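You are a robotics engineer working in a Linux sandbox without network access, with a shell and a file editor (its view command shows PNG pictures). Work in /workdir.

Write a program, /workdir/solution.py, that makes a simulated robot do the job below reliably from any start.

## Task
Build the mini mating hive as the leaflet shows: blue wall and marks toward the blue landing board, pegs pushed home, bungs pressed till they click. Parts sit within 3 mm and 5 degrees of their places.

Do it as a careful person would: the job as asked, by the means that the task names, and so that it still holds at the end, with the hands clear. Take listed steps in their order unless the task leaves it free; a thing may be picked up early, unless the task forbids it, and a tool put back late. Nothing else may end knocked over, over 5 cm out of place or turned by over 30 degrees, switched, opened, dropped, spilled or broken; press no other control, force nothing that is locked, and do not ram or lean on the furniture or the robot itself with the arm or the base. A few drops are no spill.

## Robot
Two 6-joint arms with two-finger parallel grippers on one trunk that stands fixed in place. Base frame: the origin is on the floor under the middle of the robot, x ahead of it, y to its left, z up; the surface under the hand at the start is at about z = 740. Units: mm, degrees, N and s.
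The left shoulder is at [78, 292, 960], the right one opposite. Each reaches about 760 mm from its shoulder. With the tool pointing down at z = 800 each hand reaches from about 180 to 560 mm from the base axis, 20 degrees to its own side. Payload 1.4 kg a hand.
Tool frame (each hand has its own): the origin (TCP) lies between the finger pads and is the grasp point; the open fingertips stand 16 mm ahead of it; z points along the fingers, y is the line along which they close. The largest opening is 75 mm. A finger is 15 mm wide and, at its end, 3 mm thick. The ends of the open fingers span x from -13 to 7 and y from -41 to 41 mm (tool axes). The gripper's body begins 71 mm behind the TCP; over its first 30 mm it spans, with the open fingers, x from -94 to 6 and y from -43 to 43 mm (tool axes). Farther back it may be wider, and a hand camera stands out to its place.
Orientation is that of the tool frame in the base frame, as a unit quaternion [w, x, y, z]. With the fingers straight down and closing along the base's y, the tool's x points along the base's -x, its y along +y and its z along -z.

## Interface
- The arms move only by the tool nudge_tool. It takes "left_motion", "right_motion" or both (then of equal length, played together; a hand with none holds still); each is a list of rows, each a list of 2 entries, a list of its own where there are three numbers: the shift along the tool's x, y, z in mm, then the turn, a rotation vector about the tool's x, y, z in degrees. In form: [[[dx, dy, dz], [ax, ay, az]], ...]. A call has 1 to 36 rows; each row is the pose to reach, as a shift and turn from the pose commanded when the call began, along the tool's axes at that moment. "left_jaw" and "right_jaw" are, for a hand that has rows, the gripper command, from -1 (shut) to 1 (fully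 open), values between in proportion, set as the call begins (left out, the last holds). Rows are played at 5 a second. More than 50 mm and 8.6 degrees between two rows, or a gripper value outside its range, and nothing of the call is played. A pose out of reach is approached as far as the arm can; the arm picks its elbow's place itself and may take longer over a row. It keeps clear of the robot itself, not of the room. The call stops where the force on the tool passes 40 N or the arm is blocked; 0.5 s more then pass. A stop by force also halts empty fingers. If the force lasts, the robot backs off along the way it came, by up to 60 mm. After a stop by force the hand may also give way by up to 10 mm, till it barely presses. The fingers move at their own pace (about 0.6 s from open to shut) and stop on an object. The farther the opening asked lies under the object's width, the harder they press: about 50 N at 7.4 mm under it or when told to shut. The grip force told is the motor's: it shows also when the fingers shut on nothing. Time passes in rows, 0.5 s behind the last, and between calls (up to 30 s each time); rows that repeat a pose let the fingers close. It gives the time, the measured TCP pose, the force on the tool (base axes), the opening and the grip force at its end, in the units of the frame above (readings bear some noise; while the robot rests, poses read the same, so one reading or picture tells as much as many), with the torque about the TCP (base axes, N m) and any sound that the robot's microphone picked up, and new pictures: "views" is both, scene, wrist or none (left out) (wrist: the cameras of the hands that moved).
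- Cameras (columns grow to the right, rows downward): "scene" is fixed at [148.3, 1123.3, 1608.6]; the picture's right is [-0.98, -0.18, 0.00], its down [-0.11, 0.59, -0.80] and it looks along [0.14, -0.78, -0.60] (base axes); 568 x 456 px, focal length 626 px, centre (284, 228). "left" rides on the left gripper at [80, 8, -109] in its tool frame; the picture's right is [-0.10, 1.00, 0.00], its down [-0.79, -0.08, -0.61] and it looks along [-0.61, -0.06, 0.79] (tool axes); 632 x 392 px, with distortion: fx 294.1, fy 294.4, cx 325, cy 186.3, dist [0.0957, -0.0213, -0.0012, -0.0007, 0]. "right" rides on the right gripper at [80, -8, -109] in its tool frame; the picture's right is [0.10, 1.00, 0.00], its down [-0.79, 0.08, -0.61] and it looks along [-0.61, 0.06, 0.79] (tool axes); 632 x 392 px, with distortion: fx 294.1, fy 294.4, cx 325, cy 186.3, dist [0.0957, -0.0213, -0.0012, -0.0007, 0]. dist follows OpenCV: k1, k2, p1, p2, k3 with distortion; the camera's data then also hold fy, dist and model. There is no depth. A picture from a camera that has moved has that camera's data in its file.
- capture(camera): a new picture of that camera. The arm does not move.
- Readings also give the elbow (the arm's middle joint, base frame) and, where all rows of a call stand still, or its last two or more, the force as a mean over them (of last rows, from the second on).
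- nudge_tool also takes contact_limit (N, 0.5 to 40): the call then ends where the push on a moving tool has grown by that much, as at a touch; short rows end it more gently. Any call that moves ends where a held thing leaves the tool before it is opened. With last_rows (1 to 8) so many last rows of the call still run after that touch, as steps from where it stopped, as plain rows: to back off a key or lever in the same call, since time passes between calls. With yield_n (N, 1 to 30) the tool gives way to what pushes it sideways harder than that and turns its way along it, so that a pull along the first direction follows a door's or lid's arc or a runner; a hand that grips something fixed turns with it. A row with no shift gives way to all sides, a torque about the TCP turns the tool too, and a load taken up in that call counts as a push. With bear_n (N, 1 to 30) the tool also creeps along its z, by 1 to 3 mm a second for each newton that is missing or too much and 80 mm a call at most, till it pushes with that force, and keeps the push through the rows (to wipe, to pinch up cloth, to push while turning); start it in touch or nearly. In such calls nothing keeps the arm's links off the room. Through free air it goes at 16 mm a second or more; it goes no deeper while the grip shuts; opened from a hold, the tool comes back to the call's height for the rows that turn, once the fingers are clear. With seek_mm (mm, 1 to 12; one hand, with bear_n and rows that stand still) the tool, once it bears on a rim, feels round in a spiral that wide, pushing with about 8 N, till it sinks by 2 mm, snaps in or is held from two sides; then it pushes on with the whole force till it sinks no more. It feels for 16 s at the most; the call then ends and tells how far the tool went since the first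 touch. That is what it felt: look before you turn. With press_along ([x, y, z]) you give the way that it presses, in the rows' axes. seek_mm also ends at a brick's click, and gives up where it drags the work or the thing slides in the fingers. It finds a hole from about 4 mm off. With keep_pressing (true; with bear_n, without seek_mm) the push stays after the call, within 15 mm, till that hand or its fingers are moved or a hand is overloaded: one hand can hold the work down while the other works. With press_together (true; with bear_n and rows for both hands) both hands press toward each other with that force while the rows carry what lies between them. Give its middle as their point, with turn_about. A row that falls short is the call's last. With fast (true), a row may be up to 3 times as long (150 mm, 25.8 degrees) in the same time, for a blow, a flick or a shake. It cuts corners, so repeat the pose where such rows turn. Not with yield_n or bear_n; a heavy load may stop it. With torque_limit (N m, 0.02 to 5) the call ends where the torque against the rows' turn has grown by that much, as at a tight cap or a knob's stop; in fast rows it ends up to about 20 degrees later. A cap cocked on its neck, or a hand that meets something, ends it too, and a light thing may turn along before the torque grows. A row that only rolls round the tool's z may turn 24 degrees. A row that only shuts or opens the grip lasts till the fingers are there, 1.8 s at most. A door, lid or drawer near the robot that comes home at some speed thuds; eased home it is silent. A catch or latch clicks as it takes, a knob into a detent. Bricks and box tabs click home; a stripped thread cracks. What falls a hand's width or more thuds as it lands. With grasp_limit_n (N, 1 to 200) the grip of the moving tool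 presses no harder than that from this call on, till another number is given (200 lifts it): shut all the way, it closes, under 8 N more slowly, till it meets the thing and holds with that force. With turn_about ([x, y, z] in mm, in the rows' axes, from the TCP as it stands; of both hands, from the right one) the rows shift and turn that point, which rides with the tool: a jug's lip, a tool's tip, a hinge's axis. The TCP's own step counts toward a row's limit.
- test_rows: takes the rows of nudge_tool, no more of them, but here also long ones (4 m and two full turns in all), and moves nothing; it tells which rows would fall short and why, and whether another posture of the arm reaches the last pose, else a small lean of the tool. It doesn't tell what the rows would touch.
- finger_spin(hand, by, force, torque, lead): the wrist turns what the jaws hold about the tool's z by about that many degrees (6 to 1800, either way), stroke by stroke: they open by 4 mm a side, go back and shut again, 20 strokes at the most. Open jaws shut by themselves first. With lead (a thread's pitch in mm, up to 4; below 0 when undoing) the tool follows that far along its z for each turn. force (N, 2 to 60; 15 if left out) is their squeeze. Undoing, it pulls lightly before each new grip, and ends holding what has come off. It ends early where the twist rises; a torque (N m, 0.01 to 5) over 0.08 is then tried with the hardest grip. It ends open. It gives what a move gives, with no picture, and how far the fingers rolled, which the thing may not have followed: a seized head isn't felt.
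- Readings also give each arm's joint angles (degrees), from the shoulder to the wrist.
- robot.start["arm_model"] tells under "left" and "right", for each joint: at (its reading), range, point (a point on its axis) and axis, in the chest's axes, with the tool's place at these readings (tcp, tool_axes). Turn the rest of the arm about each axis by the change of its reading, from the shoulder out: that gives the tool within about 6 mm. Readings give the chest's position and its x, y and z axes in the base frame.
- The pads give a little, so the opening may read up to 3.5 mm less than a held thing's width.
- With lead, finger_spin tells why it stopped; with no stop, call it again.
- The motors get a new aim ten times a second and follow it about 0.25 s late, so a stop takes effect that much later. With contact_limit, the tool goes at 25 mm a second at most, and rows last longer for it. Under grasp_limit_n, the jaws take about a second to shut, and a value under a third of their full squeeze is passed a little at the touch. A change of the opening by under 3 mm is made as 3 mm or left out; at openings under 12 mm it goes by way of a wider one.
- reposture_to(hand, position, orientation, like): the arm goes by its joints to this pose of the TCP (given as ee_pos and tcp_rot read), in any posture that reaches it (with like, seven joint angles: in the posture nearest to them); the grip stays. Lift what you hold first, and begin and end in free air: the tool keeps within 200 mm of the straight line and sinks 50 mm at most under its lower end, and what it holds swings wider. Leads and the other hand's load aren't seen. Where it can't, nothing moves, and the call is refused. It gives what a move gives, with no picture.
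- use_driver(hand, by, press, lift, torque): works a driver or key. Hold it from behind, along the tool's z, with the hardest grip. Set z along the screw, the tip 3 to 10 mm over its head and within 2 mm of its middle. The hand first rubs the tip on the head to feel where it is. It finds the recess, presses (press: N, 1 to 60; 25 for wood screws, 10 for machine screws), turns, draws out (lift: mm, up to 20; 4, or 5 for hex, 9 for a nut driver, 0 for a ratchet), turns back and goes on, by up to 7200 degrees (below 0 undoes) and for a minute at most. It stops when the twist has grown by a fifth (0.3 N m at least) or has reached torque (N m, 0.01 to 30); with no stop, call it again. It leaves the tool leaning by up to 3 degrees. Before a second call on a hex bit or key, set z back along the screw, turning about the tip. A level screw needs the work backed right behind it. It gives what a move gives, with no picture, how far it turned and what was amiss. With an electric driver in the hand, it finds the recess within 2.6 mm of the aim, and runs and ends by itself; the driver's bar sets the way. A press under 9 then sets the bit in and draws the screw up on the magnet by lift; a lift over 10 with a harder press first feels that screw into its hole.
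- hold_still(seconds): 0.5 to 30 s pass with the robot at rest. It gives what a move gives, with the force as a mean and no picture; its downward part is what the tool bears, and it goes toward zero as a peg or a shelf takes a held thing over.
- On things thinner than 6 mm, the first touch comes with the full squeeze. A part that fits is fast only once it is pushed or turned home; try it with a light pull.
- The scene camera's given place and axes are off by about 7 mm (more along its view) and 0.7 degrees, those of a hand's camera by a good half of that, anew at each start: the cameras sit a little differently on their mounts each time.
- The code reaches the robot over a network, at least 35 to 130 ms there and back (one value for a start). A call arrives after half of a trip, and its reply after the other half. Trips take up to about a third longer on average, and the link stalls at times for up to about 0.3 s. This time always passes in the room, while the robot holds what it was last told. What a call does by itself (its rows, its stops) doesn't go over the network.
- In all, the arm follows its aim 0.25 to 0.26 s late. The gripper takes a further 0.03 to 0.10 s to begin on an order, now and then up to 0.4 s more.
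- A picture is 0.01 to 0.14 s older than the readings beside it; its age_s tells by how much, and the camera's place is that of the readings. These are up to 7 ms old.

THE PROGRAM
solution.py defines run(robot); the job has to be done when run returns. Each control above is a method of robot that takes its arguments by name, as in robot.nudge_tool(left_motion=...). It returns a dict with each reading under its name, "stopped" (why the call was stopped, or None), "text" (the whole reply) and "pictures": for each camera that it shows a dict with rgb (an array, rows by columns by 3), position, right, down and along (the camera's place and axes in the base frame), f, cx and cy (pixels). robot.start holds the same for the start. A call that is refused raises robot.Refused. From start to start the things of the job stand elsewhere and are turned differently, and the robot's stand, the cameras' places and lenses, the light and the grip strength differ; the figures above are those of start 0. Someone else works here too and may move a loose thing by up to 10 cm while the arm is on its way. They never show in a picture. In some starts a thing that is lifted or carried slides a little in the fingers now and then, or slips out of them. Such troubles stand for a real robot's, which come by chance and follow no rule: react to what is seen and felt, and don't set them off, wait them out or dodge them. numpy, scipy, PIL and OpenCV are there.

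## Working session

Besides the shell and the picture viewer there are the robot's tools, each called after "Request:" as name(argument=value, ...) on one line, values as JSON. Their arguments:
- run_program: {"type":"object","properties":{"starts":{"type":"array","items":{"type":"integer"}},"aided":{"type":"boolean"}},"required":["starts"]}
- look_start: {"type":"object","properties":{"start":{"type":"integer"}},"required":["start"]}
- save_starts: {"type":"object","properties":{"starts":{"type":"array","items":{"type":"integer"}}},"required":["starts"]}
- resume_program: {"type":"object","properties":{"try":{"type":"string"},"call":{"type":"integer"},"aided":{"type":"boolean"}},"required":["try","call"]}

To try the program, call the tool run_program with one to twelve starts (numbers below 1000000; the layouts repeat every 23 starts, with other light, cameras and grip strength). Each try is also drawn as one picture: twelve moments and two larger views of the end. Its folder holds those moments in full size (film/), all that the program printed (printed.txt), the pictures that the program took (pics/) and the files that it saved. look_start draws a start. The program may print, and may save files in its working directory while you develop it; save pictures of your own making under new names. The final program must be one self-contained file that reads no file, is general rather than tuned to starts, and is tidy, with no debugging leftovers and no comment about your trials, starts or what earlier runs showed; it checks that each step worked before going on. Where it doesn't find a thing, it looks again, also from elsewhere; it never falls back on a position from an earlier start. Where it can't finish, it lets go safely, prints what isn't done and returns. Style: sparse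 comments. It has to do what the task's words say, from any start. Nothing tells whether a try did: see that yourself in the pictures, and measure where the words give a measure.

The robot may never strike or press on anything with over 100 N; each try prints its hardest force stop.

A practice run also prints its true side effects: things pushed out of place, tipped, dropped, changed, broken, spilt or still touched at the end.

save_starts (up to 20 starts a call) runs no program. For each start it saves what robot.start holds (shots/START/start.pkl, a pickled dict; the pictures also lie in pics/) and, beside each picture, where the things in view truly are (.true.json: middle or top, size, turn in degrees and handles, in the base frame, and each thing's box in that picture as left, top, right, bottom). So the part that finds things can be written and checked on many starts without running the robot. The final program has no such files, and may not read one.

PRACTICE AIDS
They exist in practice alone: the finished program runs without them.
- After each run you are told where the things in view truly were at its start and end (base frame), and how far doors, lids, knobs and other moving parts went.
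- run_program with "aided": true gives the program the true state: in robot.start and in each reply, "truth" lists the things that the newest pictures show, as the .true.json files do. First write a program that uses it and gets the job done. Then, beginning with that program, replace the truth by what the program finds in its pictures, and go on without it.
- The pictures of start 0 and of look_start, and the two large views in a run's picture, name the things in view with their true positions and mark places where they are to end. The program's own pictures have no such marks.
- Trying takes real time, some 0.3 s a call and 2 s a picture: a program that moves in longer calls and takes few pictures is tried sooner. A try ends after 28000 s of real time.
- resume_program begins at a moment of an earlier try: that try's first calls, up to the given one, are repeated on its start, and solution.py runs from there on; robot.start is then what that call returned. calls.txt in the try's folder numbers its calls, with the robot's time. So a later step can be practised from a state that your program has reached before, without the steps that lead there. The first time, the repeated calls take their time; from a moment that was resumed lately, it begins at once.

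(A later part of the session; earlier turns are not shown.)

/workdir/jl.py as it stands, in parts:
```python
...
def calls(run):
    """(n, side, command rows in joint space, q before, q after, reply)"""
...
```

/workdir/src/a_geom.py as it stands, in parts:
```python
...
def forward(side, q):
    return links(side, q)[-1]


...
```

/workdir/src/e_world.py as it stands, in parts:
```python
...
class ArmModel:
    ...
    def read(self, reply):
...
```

```bash
cd /workdir && cat src/i_site.py src/c_parts.py
```

```text
# ---------------------------------------------------------------- the table: moving over it and looking at it

def facing(yaw=0, pitch=0, roll=0):
    """A tool orientation: straight down, then raised by pitch toward the heading yaw and rolled about its own axis."""
    return rz(yaw) @ ry(-pitch) @ DOWN @ rz(roll)


# x, y, heading and pitch of the left hand; the right hand takes the mirror images
OVERVIEW = np.array([(380, 120, 0, 0), (460, 120, 90, 0), (260, -60, 30, 0), (370, -30, -25, 18), (260, 240, 30, 0), (260, 360, -30, 0),
                     (420, 480, -60, 0), (460, 480, -90, 0), (460, 360, -60, 0), (500, 240, -120, 0)])
LOOKOUTS = np.array([pose(R=facing(yaw, pitch, roll)) @ backed(distance) for yaw in range(-150, 151, 25) for distance in (85, 130, 185, 250)
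                     for pitch, roll in [(0, 0), *itertools.product((25, 50, 70), (-45, 0, 45))]])
PARKED = np.array([-57., 10, 82, 72, 90, 0])


class Site:
    def __init__(self, robot):
        self.robot, self.world = robot, World()
        self.hands = [Hand(self.world, name, robot) for name in ("left", "right")]
        self.room, self.leaflet, self.floor, self.wall_rack, self.frame_rack, self.small_rack = (Body(self.world, *entry, loose=False) for entry in (
            ("room", room_shape(rect(-800, 2400, -2400, 2400))), ("leaflet", leaflet_shape()), ("floor", floor_shape()),
            ("wall rack", rack_shape(85, 12.5, WALL_PITCH, 5, (38, 52, 4, 10, 43))), ("frame rack", rack_shape(60, 19, FRAME_PITCH, 4, (40, 52, 9, 15, 34))),
            ("small rack", small_rack_shape())))
        self.parts = [Body(self.world, name, shape) for name, shape, count in (
            ("blue wall", end_wall_shape(BLUE), 1), ("green wall", end_wall_shape(GREEN), 1), ("partition", partition_shape(), 1),
            ("long wall", long_wall_shape(), 2), ("frame", frame_shape(), 4), ("lid", lid_shape(), 1), ("cover", cover_shape(), 1),
            ("cup", cup_shape(), 1), ("ladder", ladder_shape(), 1), ("screen", screen_shape(), 1), ("yellow slide", slide_shape(YELLOW), 1),
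            ("white slide", slide_shape(WHITE), 1), ("bung", bung_shape(), 2), ("peg", peg_shape(), 2)) for _ in range(count)]
        self.small_parts = self.named("yellow slide", "white slide", "bung", "peg")
        self.bases = [self.floor, self.wall_rack, self.frame_rack, self.small_rack]
        self.fitted, self.certainty, self.outline, self.samples = self.bases + self.parts, {self.floor: 1}, None, {}
        self.room.reset(np.eye(4), np.zeros(6))

    def named(self, *names):
        return [part for part in self.parts if part.name in names]

    def other(self, hand):
        return self.hands[hand is self.hands[0]]

    def obstacles(self, *without):
        return joined([placed(b.T, b.shape.blocks) for b in self.world.bodies if b.known and b not in without and b.parent not in self.hands])

    def travel(self, hand, T, opening=None, corridor=()):
        """Takes a hand to a pose. An empty other hand makes way if it blocks the path, or the corridor to be used next."""
        other, goal = self.other(hand), hand.angles_for(T)
        if not np.isfinite(goal).all():
            raise NoWay("a pose is out of reach")
        widest = max(hand.opening, opening or 0)
        crowded = clearance(hand.boxes(np.array([goal, *corridor]), widest), other.boxes(other.q)).min() < 20
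        for make_way in (crowded, True):
            if make_way and not other.load:
                self.park(other)
            if self.move(hand, goal, opening):
                return
        raise NoWay(f"no free way for the {hand.name} arm")

    def move(self, hand, goal, opening=None):
        other, widest = self.other(hand), max(hand.opening, opening or 0)
        obstacles = joined([self.obstacles(), other.boxes(other.q)])
        path = find_path(hand.side, hand.q, goal, lambda q: clearance(hand.boxes(q, widest), obstacles))
        if path is not None:
            hand.follow(path, opening)
        return path is not None

    def park(self, hand):
        if abs(hand.q - PARKED).max() > 4 and not self.move(hand, PARKED):
            raise NoWay(f"the {hand.name} arm cannot make way")

    def photograph(self, *hands):
        reply = self.robot.nudge_tool(views="wrist", **{hand.name + "_motion": [[[0, 0, 0], [0, 0, 0]]] for hand in hands})
        hands[0].take_in(reply)
        return [View(reply["pictures"][hand.name], hand, [h.posture for h in self.hands]) for hand in hands]

    def study(self, views):
        """Refines all that is known. Gives for each body the share of edges found on it and on what it holds, NaN if it did not show."""
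        found, shown = collections.Counter(), collections.Counter()
        for view in views:
            self.world.recall(view)
            for body, (share, count) in self.world.observe(view.arm, view, self.fitted).items():
                for whole in (body, body.parent):
                    found[whole] += share * count
                    shown[whole] += count
        self.world.recall()
        say("   see", "".join(v.arm.name[0] for v in views), " ".join(f"{short(b)}:{found[b] / shown[b] * 100:.0f}/{shown[b]}" for b in self.fitted if shown[b] >= 8))  #dev
        return {body: found[body] / shown[body] if shown[body] >= (12 if body.loose else 50) else np.nan for body in self.fitted}

    def look(self, hands, *suspects, doubt=DOUBTFUL):
        """A suspect that fits the new pictures badly may have moved, and is tried again with more freedom."""
        views = self.photograph(*hands)
        shares = self.study(views)
        for body in suspects:
            if shares[body] < doubt:
                before = self.world.snapshot()
                body.shake(5)
                again = self.study(views)
                if again[body] > max(shares[body] + .08, body.least):
                    say("   shifted", body.name, untwist(inv(before[0][1][self.world.bodies.index(body)]) @ body.local).round(1))  #dev
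                    shares = again
                else:
                    self.world.restore(before)
        return shares

    def lookout(self, hands, scenery, seen_from, avoid=(), nearest=0, backdrop=0):
        """The hand and its pose that show most of the first of these (shape, pose), and of so many more, from a new side, keeping off some boxes."""
        centre, best = apply(scenery[0][1], scenery[0][0].centre), (0, None, None)
        obstacles, Ts = joined([self.obstacles(), *avoid]), pose(centre) @ LOOKOUTS[norm(LOOKOUTS[:, :3, 3], axis=1) > nearest]
        for hand in hands:
            q, eyes, view = hand.angles_for(Ts), Ts @ hand.mount(), self.samples[hand]
            toward = eyes[:, :3, 3] - centre
            distance = norm(toward, axis=1)
            novelty = cdist(toward / distance[:, None], [unit(point - centre) for point in seen_from] + [-UP]).min(1).clip(0, 1)
            merit = np.nan_to_num(novelty / (2 + strain(q)) / (900 + norm((q - hand.q) * MM_PER_DEGREE, axis=1)))
            usable = np.flatnonzero(merit)
            usable = usable[clearance(hand.boxes(q[usable]), obstacles) > 25]
            for k in usable[np.argsort(-(merit / distance * rng.uniform(.6, 1, len(merit)))[usable])[:12]]:
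                eye = inv(eyes[k])
                items = [(shape, eye @ T) for n, (shape, T) in enumerate(scenery + [(hand.shape, Ts[k])]) if n <= backdrop or view.may_show(shape, eye @ T)]
                shown, *behind = [len(edges) + 1 for edges in view.edges(items, range(backdrop + 1), eye[:3, 2], 6.)]
                best = max(best, (merit[k] / (1 / shown + 1 / (sum(behind) or np.inf)), hand, Ts[k]), key=lambda entry: entry[0])
        return best[1:]

    def scenery(self, *without):
        return [(b.shape, b.T) for b in self.world.bodies if b.known and b not in without]

    def look_round(self, body, *distances):
        """Pictures from several sides of where something was last known to be, from at least these distances."""
        views, holders = [], [hand for hand in self.hands if hand.load]
        places = [hand.camera()[:3, 3] for hand in holders]
        for nearest in distances:
            hand, T = self.lookout([h for h in self.hands if not h.load], [(body.shape, body.T)] + self.scenery(body) + [(h.shape, h.T) for h in holders],
                                   places, [h.boxes(h.q) for h in holders], nearest)
            if hand:
                places.append((T @ hand.mount())[:3, 3])
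                with contextlib.suppress(NoWay):
                    self.travel(hand, T)
                    views += self.photograph(hand)
        return views

    def look_over(self, scatter=0):
        """Pictures of the whole table; with scatter, from new places."""
        views = []
        for hand in [h for h in self.hands if not h.load]:
            for x, y, yaw, pitch in OVERVIEW + scatter * rng.uniform(-1, 1, OVERVIEW.shape) * [1, 1, 1, 0]:
                T = pose([x, y * hand.side, 965], facing(yaw * hand.side, pitch))
                q = hand.angles_for(T[None])
                if (q < Q_MAX).all() and clearance(hand.boxes(q), self.obstacles())[0] > 15:
                    with contextlib.suppress(NoWay):
                        self.park(self.other(hand))
                        self.travel(hand, T)
                        views += self.photograph(hand)
        return views

    def calibrate(self, view):
        """Ties a hand's camera to the floor of the hive, if the view shows it."""
        world, floor, before = self.world, self.floor, self.world.snapshot()
        found = Finder(world, [view], [floor]).search([(floor.shape, np.eye(4))], np.array([150, -300, 755.]), (800, 500, 755),
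                                                      ON_TABLE @ pose(R=rz(-90)), 8., turn=60)
        for _, T in distinct(found, floor.shape, 3):
            if not floor.known:
                floor.reset(T, LYING * [99, 99, 0, 0, 0, 30])
            world.constrain(adjoint(inv(floor.T)) @ (floor.jacobian() - view.arm.jacobian(True)), untwist(inv(floor.T) @ T), [7, 7, 40, 9, 9, 3])
            if world.observe(view.arm, view, [floor]).get(floor, [0])[0] > .7:
                return True
            world.restore(before)
        return False

    def search(self, body, views, rests=(), around=None, **hints):
        """Looks for a body in these views, all over the table or around a point."""
        built = any(part.parent is self.floor for part in self.parts)
        low = np.r_[np.maximum(self.outline.min(0) - 30, (100, -650)), TABLE_Z + 1]
        high = np.r_[np.minimum(self.outline.max(0), (860, 720)), TABLE_Z + (175 if built or body.shape.radius > 70 else 105)]
        if around is not None:
            low[:2], high[:2] = around[:2] - 115 - body.shape.radius, around[:2] + 115 + body.shape.radius
            high[2] = max(high[2], around[2] + body.shape.radius)
        self.certainty[body] = locate(self.world, body, views, low, high, rests, **hints)
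        self.world.recall()
        say("  search", body.name, round(self.certainty[body], 2), around is not None, body.T[:3, 3].round(), rotvec(body.T[:3, :3]).round())  #dev
        return self.certainty[body] > LIKELY

    def survey(self):
        for hand in self.hands:
            self.samples[hand] = View(self.robot.start["pictures"][hand.name])
            self.world.find_fingers(hand, self.samples[hand])
        views = []
        for scatter in (0, 25, 40):
            views += self.look_over(scatter)
            if all(any(self.calibrate(view) for view in self.floor_views(views) if view.arm is hand) for hand in self.hands) and self.find_racks(views):
                return self.take_stock(views)
        raise Trouble("the floor of the hive and the racks were not all found")

    def floor_views(self, views):
        return best_views(self.world, self.floor.T[:3, 3] if self.floor.known else [440, 80, TABLE_Z], views)

    def find_racks(self, views):
        self.study(self.floor_views(views)[:8])
        self.outline = Finder(self.world, views).table_outline()
        self.room.shape = room_shape(self.outline)
        return all(self.search(rack, views, [ON_TABLE], contents=[(part, pose([0, pitch * k, 10])) for k, part in enumerate(self.named(*names))])
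                   for rack, pitch, names in ((self.wall_rack, WALL_PITCH, ("blue wall", "green wall", "partition", "long wall")), (self.frame_rack, FRAME_PITCH, ("frame",))))

    def take_stock(self, views):
        world = self.world
        for part in self.named("lid", "cover"):
            self.search(part, views, [ON_TABLE])
        self.study(views)
        found = Finder(world, views).search([(self.leaflet.shape, np.eye(4))], np.array([self.floor.T[0, 3] + 60, -650, 725]), np.array([1000, 720, 830]),
                                            ON_TABLE @ pose(R=rz(-90) @ rx(-33)), 8., turn=25)
        world.restore(winner(trials(world, [(self.leaflet, np.eye(4))], distinct(found, self.leaflet.shape, 4), views, LYING * 3)).state)
        for body in self.named("cup", "ladder", "screen") + [self.small_rack]:
            self.search(body, views, [ON_TABLE])
        for slide, y in zip(self.named("yellow slide", "white slide"), (-20, 26)):
            self.search(slide, views, [rest for rest, _ in slide.shape.rests[:4]], likely=[self.small_rack.T @ pose([0, y, 10], rz(a)) for a in HALF_TURN])
        for part in self.named("bung", "peg"):
            self.search(part, views)
        for part in self.parts:
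            if self.certainty.setdefault(part, 1) < .55:
                self.search(part, views, [ON_TABLE] if part.shape.radius > 55 else [], likely=[part.T])
        self.study(views)

    def find(self, body):
        """Looks for something again: close to where it was, then all over the table."""
        say(" find", body.name)  #dev
        body.shake(3)
        views = self.look_round(body, 180, 180, 0, 0)
        for everywhere in (False, True):
            if everywhere:
                views += self.look_over(25)
            shares = self.study(views)
            for base in self.bases:
                if base is not body and shares[base] < base.least - .1:
                    self.relocate(base, views, everywhere)
            if self.relocate(body, views, everywhere):
                return
        raise Trouble(f"the {body.name} was not found")

    def relocate(self, body, views, everywhere):
        """Finds a body with all that it holds. One that has not moved after all shows faintly, and is trusted on fewer edges."""
        last, parent, before = body.T, body.parent, self.world.snapshot()
        rests = [pose(last[2, 3] * UP, last[:3, :3])] + [rest for rest, _ in body.shape.rests[:3]] if body.loose else [ON_TABLE]
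        if not self.search(body, views, rests, None if everywhere else apply(last, body.shape.centre), likely=[last],
                           contents=[(part, part.local) for part in self.parts if part.parent is body]):
            self.world.restore(before)
            return False
        say("  moved by", np.round(difference(body.shape, last, body.T), 1))  #dev
        if max(difference(body.shape, last, body.T)) < 3:
            body.attach(parent)
            body.least = FAINT
        return True
PLY, BURNT, RACK, PINE = (228, 200, 170), (45, 30, 22), (185, 130, 85), (235, 220, 175)
BLUE, GREEN, ORANGE, YELLOW, WHITE = (60, 120, 200), (50, 125, 60), (190, 100, 25), (230, 200, 55), (215, 213, 210)
RED, BRICK, STEEL, GLASS, BLACK, WAX = (205, 50, 48), (195, 90, 60), (100, 100, 102), (112, 110, 102), (38, 38, 40), (180, 140, 35)
PRINT, GREY = (205, 200, 195), (90, 90, 91)
NOTCHES = (-75, -41, -7, 27)
COLLARS = ((-58, 0), (74, 30))
WALL_PITCH, FRAME_PITCH = 33.2, 38


def floor_shape():
    slots = [rect(x0, x1, y - 2.8, y + 2.8) for x0, x1 in ((-78.4, -41.6), (8.6, 31.4)) for y in (60, -60)]
    outline, shape = rect(-125, 125, -85, 85), Shape()
    shape.prism("z", 10, 15, outline, PLY, BURNT, slots + [rect(-74.8, 26.8, -35.8, 35.8), rect(58.25, 98.75, -41.75, 41.75)])
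    shape.prism("z", 0, 10, outline, PLY, BURNT, slots + [rect(-66, 18, -27, 27)])
    for x0, x1, top in ((-125, -74.8, 15), (-74.8, -66, 10), (18, 26.8, 10), (26.8, 58, 15), (58, 99, 10), (99, 125, 15)):
        shape.block(x0, x1, -42, 42, 0, top)
    for s in (1, -1):
        shape.block(-125, 125, s * 35.8, s * 85, 0, 15).block(-66, 18, s * 27, s * 35.8, 0, 10)
    return shape.box(-150, -125, -45, 45, 0, 15, BLUE, BURNT).done()


def cut(x, half, z0, z1, flare, depth):
    """Outline of a slot from its mouth at z0 to z1, from low x to high x."""
    neck = z0 + np.sign(z1 - z0) * depth
    return [(x - half - flare, z0), (x - half, neck), (x - half, z1), (x + half, z1), (x + half, neck), (x + half + flare, z0)]


def long_wall_shape():
    notches = [p for x in NOTCHES for p in cut(x, 6.45, 114, 106.5, 1.8, 3.5)]
    slots = [cut(x, 2.8, 114, 63.6, 2.4, 4) for x in (-102.5, 54.5, 102.5)]
    tabs = [p for x, w in ((20, 11), (-60, 18)) for p in ((x + w, 14), (x + w, 4), (x + w - 3, 0), (x - w + 3, 0), (x - w, 4), (x - w, 14))]
    outline = [(-118, 14), (-118, 114), *slots[0], *notches, *slots[1], *slots[2], (118, 114), (118, 14), *tabs]
    shape = Shape().prism("y", -2.5, 2.5, outline, PLY, BURNT).block(-118, 118, -2.5, 2.5, 14, 106.5)
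    for x0, x1 in ((-118, -81.5), (33.5, 118)):
        shape.block(x0, x1, -2.5, 2.5, 106.5, 114)
    for x in NOTCHES[:3]:
        shape.block(x + 6.5, x + 27.5, -2.5, 2.5, 106.5, 114).grip("x")
    shape.block(-78, -42, -2.5, 2.5, 0, 14).grip("x").block(9, 31, -2.5, 2.5, 0, 14).grip("x")
    return shape.grip("y", -118, 118, -2.5, 2.5, 14, 110).done()


def cross_wall_outline(middle):
    return [(-75.5, 100), (-75.5, 0), *cut(-60, 2.8, 0, 50, 1.5, 5), *middle, *cut(60, 2.8, 0, 50, 1.5, 5), (75.5, 0), (75.5, 100)]


def end_wall_shape(colour):
    outline = cross_wall_outline([(-11.8, 0), (-11.8, 16.2), (11.8, 16.2), (11.8, 0)]) + mirrored([(14, 100), (14, 119), (11, 123)])
    shape = Shape().prism("y", -2.5, 2.5, outline, colour, BURNT, [rect(-5.7, 5.7, 107.4, 114.6)])
    for s in (1, -1):
        guide = [(s * x, y) for x, y in ((23.3, -2.5), (29, -2.5), (29, -9.5), (16, -9.5), (16, -7.8), (23.3, -7.8))]
        shape.prism("z", 0, 50, guide, PLY)
    shape.block(-75.5, 75.5, -2.5, 2.5, 0, 100).grip("y").block(-14, 14, -2.5, 2.5, 100, 123).grip("xy")
    return shape.block(-29, 29, -9.5, -2.5, 0, 50).done()


def partition_shape():
    gaps = [rect(s * 4, s * 44, z - 2.5, z + 2.5) for s in (1, -1) for z in (63.4, 73.6, 83.8)]
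    return Shape().prism("y", -2.5, 2.5, cross_wall_outline([]), ORANGE, BURNT, gaps).block(-75.5, 75.5, -2.5, 2.5, 0, 100).grip("y").done(HALF_TURN)


def screen_shape():
    gaps = [rect(x - 1.35, x + 1.35, s * 8, s * 26) for x in (-39, 39) for s in (1, -1)]
    shape = Shape().prism("z", 0, 3.4, rect(-50, 50, -35, 35), STEEL, holes=gaps).block(-50, 50, -35, 35, 0, 3.4).grip("z")
    return shape.box(-25, 25, -3.8, 3.8, 3.4, 20, STEEL).grip("y").done(HALF_TURN)


def cup_shape():
    shape = Shape().prism("z", 0, 97, rect(-40.2, 40.2, -18.8, 18.8), WHITE, holes=[rect(-38.3, 38.3, -16.6, 16.6)], top=rect(-40.7, 40.7, -19.1, 19.1))
    for s in (1, -1):
        shape.block(s * 38.4, s * 41, -19.5, 19.5, 0, 97).grip("x").block(-41, 41, s * 16.9, s * 19.5, 0, 97).grip("y")
    return shape.block(-41, 41, -19.5, 19.5, 0, 3.4).grip("y", -41, 41, -19.5, 19.5, 0, 97).done(HALF_TURN)


def ladder_shape():
    return Shape().box(-36.1, 36.1, -15.1, 15.1, 0, 3.4, BLACK).grip("yz").box(-33.9, 33.9, -2, 2, 3.4, 99, BLACK).grip("y").done(HALF_TURN)


def frame_shape():
    shape = Shape().box(-56.5, 56.5, -9, 9, 64, 76, PINE).grip("yz").box(-45, 45, -8, 8, 0, 5.7, PINE).box(-45, 45, -1, 1, 5.7, 64, WAX)
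    for s in (1, -1):
        shape.box(s * 56.5, s * 65.5, -6, 6, 69, 76, PINE).box(s * 45, s * 51, -8, 8, 0, 64, PINE).grip("xy")
    return shape.done(HALF_TURN)


def slide_shape(colour):
    vents = [rect(-11, 11, z - 2, z + 2) for z in (6.1, 12.6)] if colour == YELLOW else []
    shape = Shape().prism("y", -1.5, 1.5, mirrored([(17.7, 0), (20, 3), (20, 96)]), colour, holes=vents).block(-20, 20, -1.5, 1.5, 0, 96).grip("xy")
    for x, z, face in itertools.product(range(-12, 13, 6), (30, 36, 42), (1, -1) if colour == WHITE else ()):
        shape.mark("y", 1.5 * face, face, rect(x - 1.2, x + 1.2, z - 1.2, z + 1.2), BURNT)
    return shape.box(-6.9, 6.9, -18.4, -1.5, 72.5, 95.7, colour).grip("x").done()


def top_plate(length, width, thickness, face, edge, holes):
    slots = [rect(x - 3.2, x + 3.2, -14.7, 14.7) for x in (-102.5, 102.5)]
    shape = Shape().prism("z", 0, thickness, rect(-length, length, -width, width), face, edge, slots + holes)
    return shape.block(-length, length, -width, width, 0, thickness).grip("z").mark("z", thickness, 1, ring(-92, -45, 15, 6), BLUE)


def cover_shape():
    shape = top_plate(113, 67.5, 3, GLASS, GLASS, [])
    for x, y in COLLARS:
        shape.prism("z", 3, 23, ring(x, y, 14.1), WHITE, GLASS, [ring(x, y, 10.4)]).block(x - 14, x + 14, y - 14, y + 14, 3, 23).round_grip("xy")
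    return shape.done()


def lid_shape():
    return top_plate(125, 75, 5, PLY, BURNT, [ring(x, y, 15.6) for x, y in COLLARS]).box(-21.6, 27.6, -7.5, 7.5, 5, 26.6, BRICK).grip("xy").done()


def peg_shape():
    shape = Shape().prism("z", 0, 4.9, [(0, -5), (16, -5), (24.4, -3), (24.4, 3), (16, 5), (0, 5)], BRICK).block(0, 24.4, -5, 5, 0, 5).grip("yz")
    return shape.box(-15.6, 0, -10, 10, 0, 19.7, BRICK).grip("xyz").done()


def bung_shape():
    shape = Shape().prism("z", 0, 14.5, ring(0, 0, 16.5), RED).prism("z", -12, 0, ring(0, 0, 8.7), RED, top=ring(0, 0, 10.2))
    shape.block(-16.5, 16.5, -16.5, 16.5, 0, 14.5).round_grip("x").block(-9.4, 9.4, -9.4, 9.4, -12, 0).round_grip("x")
    return shape.grip("z", -6, 6, -6, 6, -12, 14.5).done(range(0, 360, 18))


def small_rack_shape():
    shape = Shape().box(-24, 140, -44, 44, 0, 10, RACK).block(40, 76, -44, 44, 10, 25)
    for y, s in itertools.product((26, -20), (1, -1)):
        shape.box(-17, 17, y + s * 3.8, y + s * 9, 10, 50, RACK)
    return shape.prism("z", 10, 25, rect(40, 76, -44, 44), RACK, holes=[rect(47.5, 68.5, y - 10.5, y + 10.5) for y in (23, -23)]).done()


def rack_shape(length, rim, pitch, count, post):
    shape, (x0, x1, y0, y1, top) = Shape().box(-length, length, -rim, (count - 1) * pitch + rim, 0, 10, RACK), post
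    for k, sx, sy in itertools.product(range(count), (1, -1), (1, -1)):
        shape.box(sx * x0, sx * x1, k * pitch + sy * y0, k * pitch + sy * y1, 10, top, RACK)
    return shape.done()


def leaflet_shape():
    return Shape().prism("y", 0, 3, rect(-210, 210, 0, 297), PRINT).block(-210, 210, 0, 60, 0, 297).done()


def room_shape(table):
    """What surrounds a table with this outline, and the robot's own plate and shoulders."""
    shape = Shape().prism("z", TABLE_Z - 3, TABLE_Z - 2, rect(-900, 2500, -2500, 2500), GREY, holes=[table])
    shape.box(-160, 163, -440, 440, 790, 857, GREY).block(-160, 165, -440, 440, 857, 869).block(10, 110, 250, 350, 857, 1000).block(10, 110, -350, -250, 857, 1000)
    return shape.block(0, 1200, -1200, 1200, TABLE_Z - 200, TABLE_Z).done()
```

```bash
cd /workdir && cat src/z_log.py dv.py jl.py cpl.py; sed -n 1,172p src/a_geom.py
```

```text
import pickle, time, os, traceback
DEV = dict(n=0, t=0., file=None, cpu=time.process_time())


def say(*a):
    if DEV["file"] is None:
        DEV["file"] = open(DEV.get("path", "dev.txt"), "w")
    print(f"{DEV['n']:4d} {DEV['t']:5.0f}", *a, file=DEV["file"], flush=True)


def short(b):
    return "".join(w[:3] for w in b.name.split()[:1]) + (b.name[-4] if "rack" in b.name else "") + str(b.world.bodies.index(b) - 6 if b.name in ("long wall", "frame", "peg", "bung") else "")


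class Logged:
    def __init__(self, robot, first=0):
        self.robot, self.file, self.start = robot, open("log.pk", "wb"), robot.start
        DEV["n"] = first
        self.note("start", {}, robot.start)

    def note(self, name, kw, o):
        o = dict(o)
        o["pictures"] = {k: {a: b for a, b in p.items() if a != "rgb"} for k, p in o.get("pictures", {}).items()}
        o.update(n=DEV["n"], call=name, kw=kw)
        DEV["t"] = o.get("t", DEV["t"])
        text = o.get("text", "")
        extra = [l for l in text.split("\n") if l and not l.startswith(("t: ", "stops so far", "left_", "right_", "chest ", "left joints", "right joints"))]
        if o.get("stopped") or extra and name != "start":
            say("   !!", o.get("stopped"), str(extra)[:300])
        pickle.dump(o, self.file)
        self.file.flush()

    def __getattr__(self, name):
        f = getattr(self.robot, name)
        if name == "Refused":
            return f

        def call(*a, **kw):
            if DEV["t"] > globals().get("CAP", 1e9): raise Cap
            o = f(*a, **kw)
            DEV["n"] += 1
            self.note(name, kw, o)
            return o
        return call


def state_of(B):
    things = B.hands + B.world.bodies
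    ix = lambda x: None if x is None else things.index(x)
    return dict(P=B.world.P, n=DEV["n"], outline=B.outline, certainty={ix(k): v for k, v in B.certainty.items()}, unfilled=len(B.unfilled),
                seated={ix(k): v for k, v in B.seated.items()}, samples=[B.samples.get(h) for h in B.hands],
                bodies=[(ix(b.parent), b.local, b.known) for b in B.world.bodies],
                hands=[{**{k: v for k, v in h.__dict__.items() if k not in ("world", "robot", "load", "reply", "cached")}, "load": ix(h.load)} for h in B.hands])


def checkpoint(B):
    pickle.dump({**state_of(B), "samples": [v and v.__dict__ for v in state_of(B)["samples"]]}, open(f"cp{DEV['n']}.pk", "wb"))
    say("CHECKPOINT", len(SEATS) - len(B.unfilled), "cpu", round(time.process_time() - DEV["cpu"]), "rss", __import__("resource").getrusage(0).ru_maxrss // 1024)


def load_state(B, s):
    things = B.hands + B.world.bodies
    at = lambda k: None if k is None else things[k]
    B.world.P, B.outline = s["P"], s["outline"]
    B.room.shape = room_shape(B.outline)
    B.certainty = {at(k): v for k, v in s["certainty"].items()}
    B.unfilled, B.seated = list(SEATS[len(SEATS) - s["unfilled"]:]), {at(k): v for k, v in s["seated"].items()}
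    for b, (p, T, known) in zip(B.world.bodies, s["bodies"]):
        b.parent, b.local, b.known = at(p), T, known
    for h, d, v in zip(B.hands, s["hands"], s["samples"]):
        h.__dict__.update({**d, "load": at(d["load"]), "cached": None})
        B.samples[h] = View.__new__(View)
        B.samples[h].__dict__.update(v)
    DEV["n"] = s["n"]


def resume(B):
    import glob
    q = np.r_[B.hands[0].q, B.hands[1].q]
    best = min(((abs(np.r_[s["hands"][0]["q"], s["hands"][1]["q"]] - q).max(), -int(f.split("/")[-2][:3]), f) for f in glob.glob("/workdir/runs/0[12][0-9]*/cp*.pk") + glob.glob("/workdir/runs/0[3-9]*/cp*.pk") + glob.glob("/workdir/runs/1*/cp*.pk")
                if int(f.split("/")[-2][:3]) >= 19 for s in [pickle.load(open(f, "rb"))]))
    load_state(B, pickle.load(open(best[2], "rb")))
    say("resumed", best)
import sys,re
run,a,b=sys.argv[1],int(sys.argv[2]),int(sys.argv[3]);keep=sys.argv[4:] 
for l in open(f'runs/{run}/dev.txt'):
    w=l.split()
    if len(w)>2 and w[0].isdigit() and a<=int(w[0])<=b:
        if w[2]=='see':
            k=[x for x in w[4:] if any(x.startswith(p) for p in keep)]
            if k:print(w[0],'see',w[3],*k)
        elif w[2]=='aim' and 'aim' not in keep or w[2]=='!!' and '!!' not in keep:pass
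        else:
            s=' '.join([w[0]]+w[2:]).replace('[ ','[').replace(' ]',']')
            s=re.sub(r'-?\d\.\d+e[+-]\d+',lambda m:f'{float(m.group()):.1f}',s)
            if 'F' not in keep:s=re.sub(r' F \[[^\]]*\]','',s)
            if 'floor' not in keep:s=re.sub(r' floor \[.*','',s)
            print(s[:170])
exec(open('dev2.py').read())
def calls(run):
    """(n, side, command rows in joint space, q before, q after, reply)"""
    L=log2(run);q={};C={};out=[]
    for o in L:
        if 'left_ee_pos' not in o or 'left_joint angles' not in o:continue
        for name,side in(('left',1),('right',-1)):
            qq=np.delete(o[name+'_joint angles'],2);r=o['kw'].get(name+'_motion')
            if o['call']=='start':C[name]=forward(side,qq);C[name]=pose(o[name+'_ee_pos'],quaternion_matrix(o[name+'_tcp_rot']))
            if o['call']=='reposture_to' and o['kw']['hand']==name:C[name]=pose(o['kw']['position'],quaternion_matrix(o['kw']['orientation']))
            if r and o['call']=='nudge_tool':
                Ts=np.array([C[name]]+[C[name]@twist(np.r_[a,b]) for a,b in r]);C[name]=Ts[-1];out.append((o['n'],side,inverse(side,Ts),q[name],qq,o))
            q[name]=qq
    return out
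if __name__=='__main__':
    for n,side,c,q0,q1,o in calls(sys.argv[1]):
        if int(sys.argv[2])<=n<=int(sys.argv[3]):print(n,side,len(c)-1,'q',q1.round(0),'cmd-q',(c[-1]-q1).round(1),'moved',(q1-q0).round(1),'last',(c[-2]-c[-1]).round(1)[:2])
# cp(run, n): a Dry builder in the state of a checkpoint
exec(open('dry.py').read().split("if __name__")[0])
def cp(run,n):
    B=Dry(Fake(int(run.split('start')[1])%23));load_state(B,pickle.load(open(f'runs/{run}/cp{n}.pk','rb')));DEV.update(file=sys.stdout);return B
"""Builds the mini mating hive with two arms and their hand cameras."""
import collections
import contextlib
import functools
import itertools

import cv2
import numpy as np
from scipy.sparse.csgraph import dijkstra
from scipy.spatial import ConvexHull
from scipy.spatial.distance import cdist
from scipy.spatial.transform import Rotation

cv2.setNumThreads(1)

# ---------------------------------------------------------------- geometry (mm, degrees)

RAD = np.pi / 180
TABLE_Z = 740.
NEWTON_PER_MM3 = 6e-6
UP = np.array([0., 0., 1.])
norm = np.linalg.norm


def unit(v):
    return np.asarray(v, float) / (norm(v) + 1e-12)


def skew(v):
    return np.array([[0, -v[2], v[1]], [v[2], 0, -v[0]], [-v[1], v[0], 0]])


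def rot(v):
    return cv2.Rodrigues(np.array(v, float) * RAD)[0]


def rotvec(R):
    return Rotation.from_matrix(R).as_rotvec(degrees=True)


def rx(a):
    return rot([a, 0, 0])


def ry(a):
    return rot([0, a, 0])


def rz(a):
    return rot([0, 0, a])


def pose(p=(0, 0, 0), R=None):
    T = np.eye(4)
    T[:3, 3] = p
    if R is not None:
        T[:3, :3] = R
    return T


def inv(T):
    out = np.zeros_like(T)
    out[..., :3, :3] = np.swapaxes(T[..., :3, :3], -1, -2)
    out[..., :3, 3] = -(out[..., :3, :3] @ T[..., :3, 3:])[..., 0]
    out[..., 3, 3] = 1
    return out


def apply(T, points):
    return np.asarray(points) @ T[:3, :3].T + T[:3, 3]


def twist(x):
    return pose(x[:3], rot(x[3:]))


def untwist(T):
    return np.r_[T[:3, 3], rotvec(T[:3, :3])]


def adjoint(T):
    A = np.zeros((6, 6))
    A[:3, :3] = A[3:, 3:] = T[:3, :3]
    A[:3, 3:] = skew(T[:3, 3]) @ T[:3, :3] * RAD
    return A


def gap(A, B):
    d = untwist(inv(A) @ B)
    return norm(d[:3]), norm(d[3:])


def blend(A, B, share):
    return A @ twist(untwist(inv(A) @ B) * share)


def heading(v):
    return np.arctan2(v[1], v[0]) / RAD


def quaternion_matrix(q):
    return Rotation.from_quat([q[1], q[2], q[3], q[0]]).as_matrix()


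# ---------------------------------------------------------------- kinematics (side: left 1, right -1)

DOWN = np.diag([-1., 1., -1.])
Q_MIN = np.array([-148., -88, 29.4, -88, 2, -118])
Q_MAX = np.array([173., 118, 175, 88, 178, 118])
UPPER_ARM, FOREARM, FOREARM_ANGLE = 264., np.hypot(245, 60), heading([245, 60])
JOINT_AXES = [2, 1, 1, 1, 0, 2]
TOOL = pose([-44, 0, -166.3], DOWN)


def joint_signs(side):
    return np.array([-side, 1, 1, 1, side, side])


def links(side, q):
    """Frames of the six links and the tool, for one posture or an array of them."""
    angles = (np.asarray(q, float) - [0, 0, 90, 90, 90, 0]) * joint_signs(side) * RAD
    shifts = [(60, 300 * side, 960), (20, 0, 0), (0, 0, UPPER_ARM), (245, 0, 60), (0, 0, -74), (0, 0, 0)]
    frames, T = [], np.eye(4)
    for j, (axis, shift) in enumerate(zip(JOINT_AXES, shifts)):
        step = np.empty(angles.shape[:-1] + (4, 4))
        step[...] = pose(shift)
        a, b = (axis + 1) % 3, (axis + 2) % 3
        step[..., a, a] = step[..., b, b] = np.cos(angles[..., j])
        step[..., b, a] = np.sin(angles[..., j])
        step[..., a, b] = -step[..., b, a]
        T = T @ step
        frames.append(T)
    return frames + [T @ TOOL]


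def forward(side, q):
    return links(side, q)[-1]


def inverse(side, T):
    """Joint angles for one tool pose or an array of them; NaN where the arm is too short."""
    R = T[..., :3, :3]
    wrist = T[..., :3, 3] - 166.3 * R[..., 2] - 44 * R[..., 0] - [60, 300 * side, 960]
    turn = np.arctan2(wrist[..., 1], wrist[..., 0])
    c, s = np.cos(turn)[..., None], np.sin(turn)[..., None]
    M = R @ DOWN
    ahead, across = c * M[..., 0, :] + s * M[..., 1, :], c * M[..., 1, :] - s * M[..., 0, :]
    roll = -np.arcsin(np.clip(across[..., 2], -1, 1))
    pitch = np.arctan2(ahead[..., 2], M[..., 2, 2])
    spin = np.arctan2(across[..., 0], across[..., 1])
    x = np.hypot(wrist[..., 0], wrist[..., 1]) - 20 + 74 * np.sin(pitch)
    z = wrist[..., 2] + 74 * np.cos(pitch)
    with np.errstate(invalid="ignore"):
        bend = np.arccos((x * x + z * z - UPPER_ARM ** 2 - FOREARM ** 2) / (2 * UPPER_ARM * FOREARM))
    shoulder = (np.arctan2(x, z) - np.arctan2(FOREARM * np.sin(bend), UPPER_ARM + FOREARM * np.cos(bend))) / RAD
    elbow = bend / RAD + FOREARM_ANGLE
    return np.stack([-side * turn / RAD, shoulder, elbow, pitch / RAD + 180 - shoulder - elbow,
                     90 + side * roll / RAD, side * spin / RAD], -1)


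def joint_twists(side, q):
    """World twist for one degree of each joint, as columns."""
    frames = np.array(links(side, q)[:6])
    axes = frames[range(6), :3, JOINT_AXES] * joint_signs(side)[:, None]
    return np.vstack([np.cross(frames[:, :3, 3], axes).T * RAD, axes.T])


def camera_mount(side):
    right, along = unit([-.0972 * side, .9953, 0]), np.array([-.6096, -.0595 * side, .7905])
    along = unit(along - right * (right @ along))
    return pose([80.1, 8.1 * side, -108.7], np.c_[right, np.cross(along, right), along])
```

```bash
cd /workdir && cat > sb.py <<'E'
exec(open('jl.py').read().split("if __name__")[0])
import glob,re,collections
out=[]
for run in sorted(glob.glob('runs/02[1-4]_*')):
    run=run[5:]
    try: cs=calls(run)
    except Exception as e: print(run,e);continue
    for n,side,c,q0,q1,o in cs:
        if "robot's body" in o['text'] or 'would meet' in o['text']:
            m=[l for l in o['text'].split('\n') if 'would meet' in l][0]
            out.append((run,n,side,c,q0,q1,m,o[('left' if side>0 else 'right')+'_gripper_width']))
pickle.dump(out,open('sb.pk','wb'))
for run,n,side,c,q0,q1,m,w in out: print(run,n,side,len(c)-1,'q',q1.round(0),'tcp',forward(side,q1)[:3,3].round(),m[:110] if n==out[0][1] or True else '')
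E
python3 sb.py 2>&1 | cut -c1-260 | head -70
```

```text
021_start14 63 -1 17 q [ 70.  55.  62.  50.  82. -20.] tcp [227. 170. 813.] right hand out of reach, approached as far as the arm can: row 16 (row 16: the arm would meet the robot's body
021_start14 231 1 5 q [  10.   30.   76.   82.   68. -113.] tcp [435. 210. 934.] left hand out of reach, approached as far as the arm can: row 3 (row 3: the arm would meet the other arm; shor
021_start14 303 -1 7 q [ 46.  54.  79.  11.  58. -36.] tcp [399. 148. 783.] right hand out of reach, approached as far as the arm can: row 3 (row 3: the arm would meet the other arm; sho
022_start14 62 -1 17 q [ 70.  54.  61.  50.  82. -20.] tcp [230. 174. 821.] right hand out of reach, approached as far as the arm can: row 16 (row 16: the arm would meet the robot's body
023_start4 672 1 8 q [ 65.  48.  77.  51.  75. -86.] tcp [ 256. -127.  802.] left hand out of reach, approached as far as the arm can: row 4 (row 4: the arm would meet the robot's body; s
023_start4 676 1 8 q [ 65.  48.  77.  50.  75. -86.] tcp [ 258. -129.  802.] left hand out of reach, approached as far as the arm can: row 5 (row 5: the arm would meet the robot's body; s
023_start4 680 1 8 q [ 66.  46.  79.  48.  76. -86.] tcp [ 256. -126.  805.] left hand out of reach, approached as far as the arm can: row 4 (row 4: the arm would meet the robot's body; s
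023_start5 479 -1 8 q [ 66.  49.  78.  55.  82. -16.] tcp [217.  68. 793.] right hand out of reach, approached as far as the arm can: row 5 (row 5: the arm would meet the robot's body; 
023_start5 483 -1 8 q [ 66.  50.  79.  53.  83. -16.] tcp [216.  67. 781.] right hand out of reach, approached as far as the arm can: row 7 (row 7: the arm would meet the robot's body; 
023_start5 725 1 8 q [ 59.  36. 100.  45.  74. -95.] tcp [255. -35. 794.] left hand out of reach, approached as far as the arm can: row 7 (row 7: the arm would meet the robot's body; s
024_start13 107 1 8 q [ 49.  17. 131.  36.  77. -36.] tcp [199. 121. 797.] left hand out of reach, approached as far as the arm can: row 3 (row 3: the arm would meet the robot's body; s
024_start13 111 1 8 q [ 50.  17. 131.  35.  77. -35.] tcp [197. 121. 796.] left hand out of reach, approached as far as the arm can: row 1 (row 1: the arm would meet the robot's body; s
024_start13 115 1 8 q [ 49.  18. 132.  35.  76. -36.] tcp [197. 122. 794.] left hand out of reach, approached as far as the arm can: row 2 (row 2: the arm would meet the robot's body; s
024_start13 132 1 8 q [ 47.  14. 142.  16.  68. -39.] tcp [198. 100. 777.] left hand out of reach, approached as far as the arm can: row 6 (row 6: the arm would meet the robot's body; s
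024_start13 510 1 19 q [ 72.  48.  75.  24.  79. -14.] tcp [ 215. -229.  832.] left hand out of reach, approached as far as the arm can: row 17 (row 17: the arm would meet the robot's body;
024_start13 513 1 8 q [ 72.  49.  75.  23.  79. -14.] tcp [ 214. -230.  827.] left hand out of reach, approached as far as the arm can: row 3 (row 3: the arm would meet the robot's body; s
024_start13 516 1 8 q [ 72.  49.  75.  23.  79. -14.] tcp [ 214. -231.  827.] left hand out of reach, approached as far as the arm can: row 1 (row 1: the arm would meet the robot's body; s
024_start13 518 1 8 q [ 72.  49.  75.  23.  79. -14.] tcp [ 214. -231.  827.] left hand out of reach, approached as far as the arm can: row 1 (row 1: the arm would meet the robot's body; s
024_start13 520 1 10 q [ 72.  49.  75.  23.  79. -14.] tcp [ 214. -231.  827.] left hand out of reach, approached as far as the arm can: row 1 (row 1: the arm would meet the robot's body; s
024_start13 522 1 8 q [ 72.  49.  75.  23.  79. -14.] tcp [ 214. -231.  826.] left hand out of reach, approached as far as the arm can: row 2 (row 2: the arm would meet the robot's body; s
024_start13 525 1 8 q [ 72.  49.  75.  23.  79. -14.] tcp [ 213. -231.  826.] left hand out of reach, approached as far as the arm can: row 1 (row 1: the arm would meet the robot's body; s
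024_start13 527 1 8 q [ 72.  49.  75.  23.  79. -14.] tcp [ 213. -231.  827.] left hand out of reach, approached as far as the arm can: row 1 (row 1: the arm would meet the robot's body; s
024_start13 529 1 10 q [ 72.  49.  75.  23.  79. -14.] tcp [ 213. -231.  827.] left hand out of reach, approached as far as the arm can: row 1 (row 1: the arm would meet the robot's body; s
024_start13 531 1 8 q [ 72.  49.  75.  23.  79. -14.] tcp [ 213. -231.  827.] left hand out of reach, approached as far as the arm can: row 1 (row 1: the arm would meet the robot's body; s
024_start13 534 1 8 q [ 72.  49.  75.  23.  79. -14.] tcp [ 213. -231.  827.] left hand out of reach, approached as far as the arm can: row 1 (row 1: the arm would meet the robot's body; s
024_start13 536 1 8 q [ 72.  49.  75.  23.  79. -14.] tcp [ 213. -231.  827.] left hand out of reach, approached as far as the arm can: row 1 (row 1: the arm would meet the robot's body; s
024_start13 538 1 10 q [ 72.  49.  75.  23.  79. -14.] tcp [ 213. -231.  827.] left hand out of reach, approached as far as the arm can: row 1 (row 1: the arm would meet the robot's body; s
024_start13 540 1 5 q [ 72.  49.  75.  23.  79. -14.] tcp [ 213. -231.  827.] left hand out of reach, approached as far as the arm can: row 1 (row 1: the arm would meet the robot's body; s
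024_start13 542 1 11 q [ 72.  49.  75.  23.  79. -14.] tcp [ 213. -231.  827.] left hand out of reach, approached as far as the arm can: row 1 (row 1: the arm would meet the robot's body; s
024_start14 584 1 33 q [ 72.  48.  75.  24.  81. -10.] tcp [ 217. -228.  833.] left hand out of reach, approached as far as the arm can: row 31 (row 31: the arm would meet the robot's body;
024_start14 587 1 8 q [73. 52. 72. 22. 82. -9.] tcp [ 211. -242.  811.] left hand out of reach, approached as far as the arm can: row 7 (row 7: the arm would meet the robot's body; s
024_start14 590 1 4 q [73. 52. 72. 22. 81. -9.] tcp [ 211. -242.  812.] left hand out of reach, approached as far as the arm can: row 1 (row 1: the arm would meet the robot's body; s
024_start14 592 1 8 q [73. 53. 71. 22. 82. -9.] tcp [ 212. -246.  806.] left hand out of reach, approached as far as the arm can: row 3 (row 3: the arm would meet the robot's body; s
024_start14 594 1 4 q [73. 53. 71. 22. 82. -9.] tcp [ 212. -248.  809.] left hand out of reach, approached as far as the arm can: row 1 (row 1: the arm would meet the robot's body; s
024_start14 597 1 8 q [73. 53. 71. 22. 82. -9.] tcp [ 212. -247.  808.] left hand out of reach, approached as far as the arm can: row 1 (row 1: the arm would meet the robot's body; s
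024_start14 601 1 8 q [ 73.  52.  71.  22.  82. -10.] tcp [ 209. -246.  813.] left hand out of reach, approached as far as the arm can: row 1 (row 1: the arm would meet the robot's body; s
024_start14 616 1 7 q [ 73.  50.  72.  23.  81. -10.] tcp [ 208. -242.  830.] left hand out of reach, approached as far as the arm can: row 3 (row 3: the arm would meet the robot's body; s
024_start14 619 1 7 q [ 73.  50.  72.  23.  81. -10.] tcp [ 208. -242.  830.] left hand out of reach, approached as far as the arm can: row 2 (row 2: the arm would meet the robot's body; s
024_start14 621 1 7 q [ 73.  50.  72.  23.  82. -10.] tcp [ 208. -243.  826.] left hand out of reach, approached as far as the arm can: row 3 (row 3: the arm would meet the robot's body; s
024_start14 623 1 9 q [ 73.  51.  71.  23.  82. -10.] tcp [ 209. -247.  827.] left hand out of reach, approached as far as the arm can: row 3 (row 3: the arm would meet the robot's body; s
024_start14 625 1 7 q [ 73.  51.  71.  23.  82. -10.] tcp [ 209. -247.  827.] left hand out of reach, approached as far as the arm can: row 1 (row 1: the arm would meet the robot's body; s
024_start14 628 1 7 q [ 73.  51.  71.  23.  81. -10.] tcp [ 210. -246.  824.] left hand out of reach, approached as far as the arm can: row 3 (row 3: the arm would meet the robot's body; s
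024_start14 631 1 8 q [73. 55. 67. 24. 81. -9.] tcp [ 210. -253.  809.] left hand out of reach, approached as far as the arm can: row 1 (row 1: the arm would meet the robot's body; s
024_start14 635 1 8 q [ 73.  54.  69.  23.  82. -10.] tcp [ 210. -252.  812.] left hand out of reach, approached as far as the arm can: row 1 (row 1: the arm would meet the robot's body; s
024_start20 122 1 8 q [ 42.  20. 138.  33.  76. -48.] tcp [189. 173. 769.] left hand out of reach, approached as far as the arm can: row 6 (row 6: the arm would meet the robot's body; s
024_start20 128 1 8 q [ 42.  20. 139.  32.  76. -48.] tcp [189. 173. 768.] left hand out of reach, approached as far as the arm can: row 7 (row 7: the arm would meet the robot's body; s
024_start20 132 1 8 q [ 42.  20. 139.  32.  76. -49.] tcp [188. 174. 768.] left hand out of reach, approached as far as the arm can: row 6 (row 6: the arm would meet the robot's body; s
024_start20 149 1 8 q [ 42.  20. 138.  33.  76. -48.] tcp [188. 174. 768.] left hand out of reach, approached as far as the arm can: row 6 (row 6: the arm would meet the robot's body; s
024_start20 153 1 8 q [ 42.  20. 138.  33.  76. -49.] tcp [188. 174. 769.] left hand out of reach, approached as far as the arm can: row 6 (row 6: the arm would meet the robot's body; s
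024_start20 157 1 8 q [ 42.  20. 138.  34.  76. -48.] tcp [189. 173. 772.] left hand out of reach, approached as far as the arm can: row 6 (row 6: the arm would meet the robot's body; s
024_start20 174 1 8 q [ 42.  20. 138.  32.  76. -48.] tcp [188. 172. 768.] left hand out of reach, approached as far as the arm can: row 7 (row 7: the arm would meet the robot's body; s
024_start20 176 1 5 q [ 42.  20. 139.  31.  76. -48.] tcp [187. 173. 766.] left hand out of reach, approached as far as the arm can: row 4 (row 4: the arm would meet the robot's body; s
```

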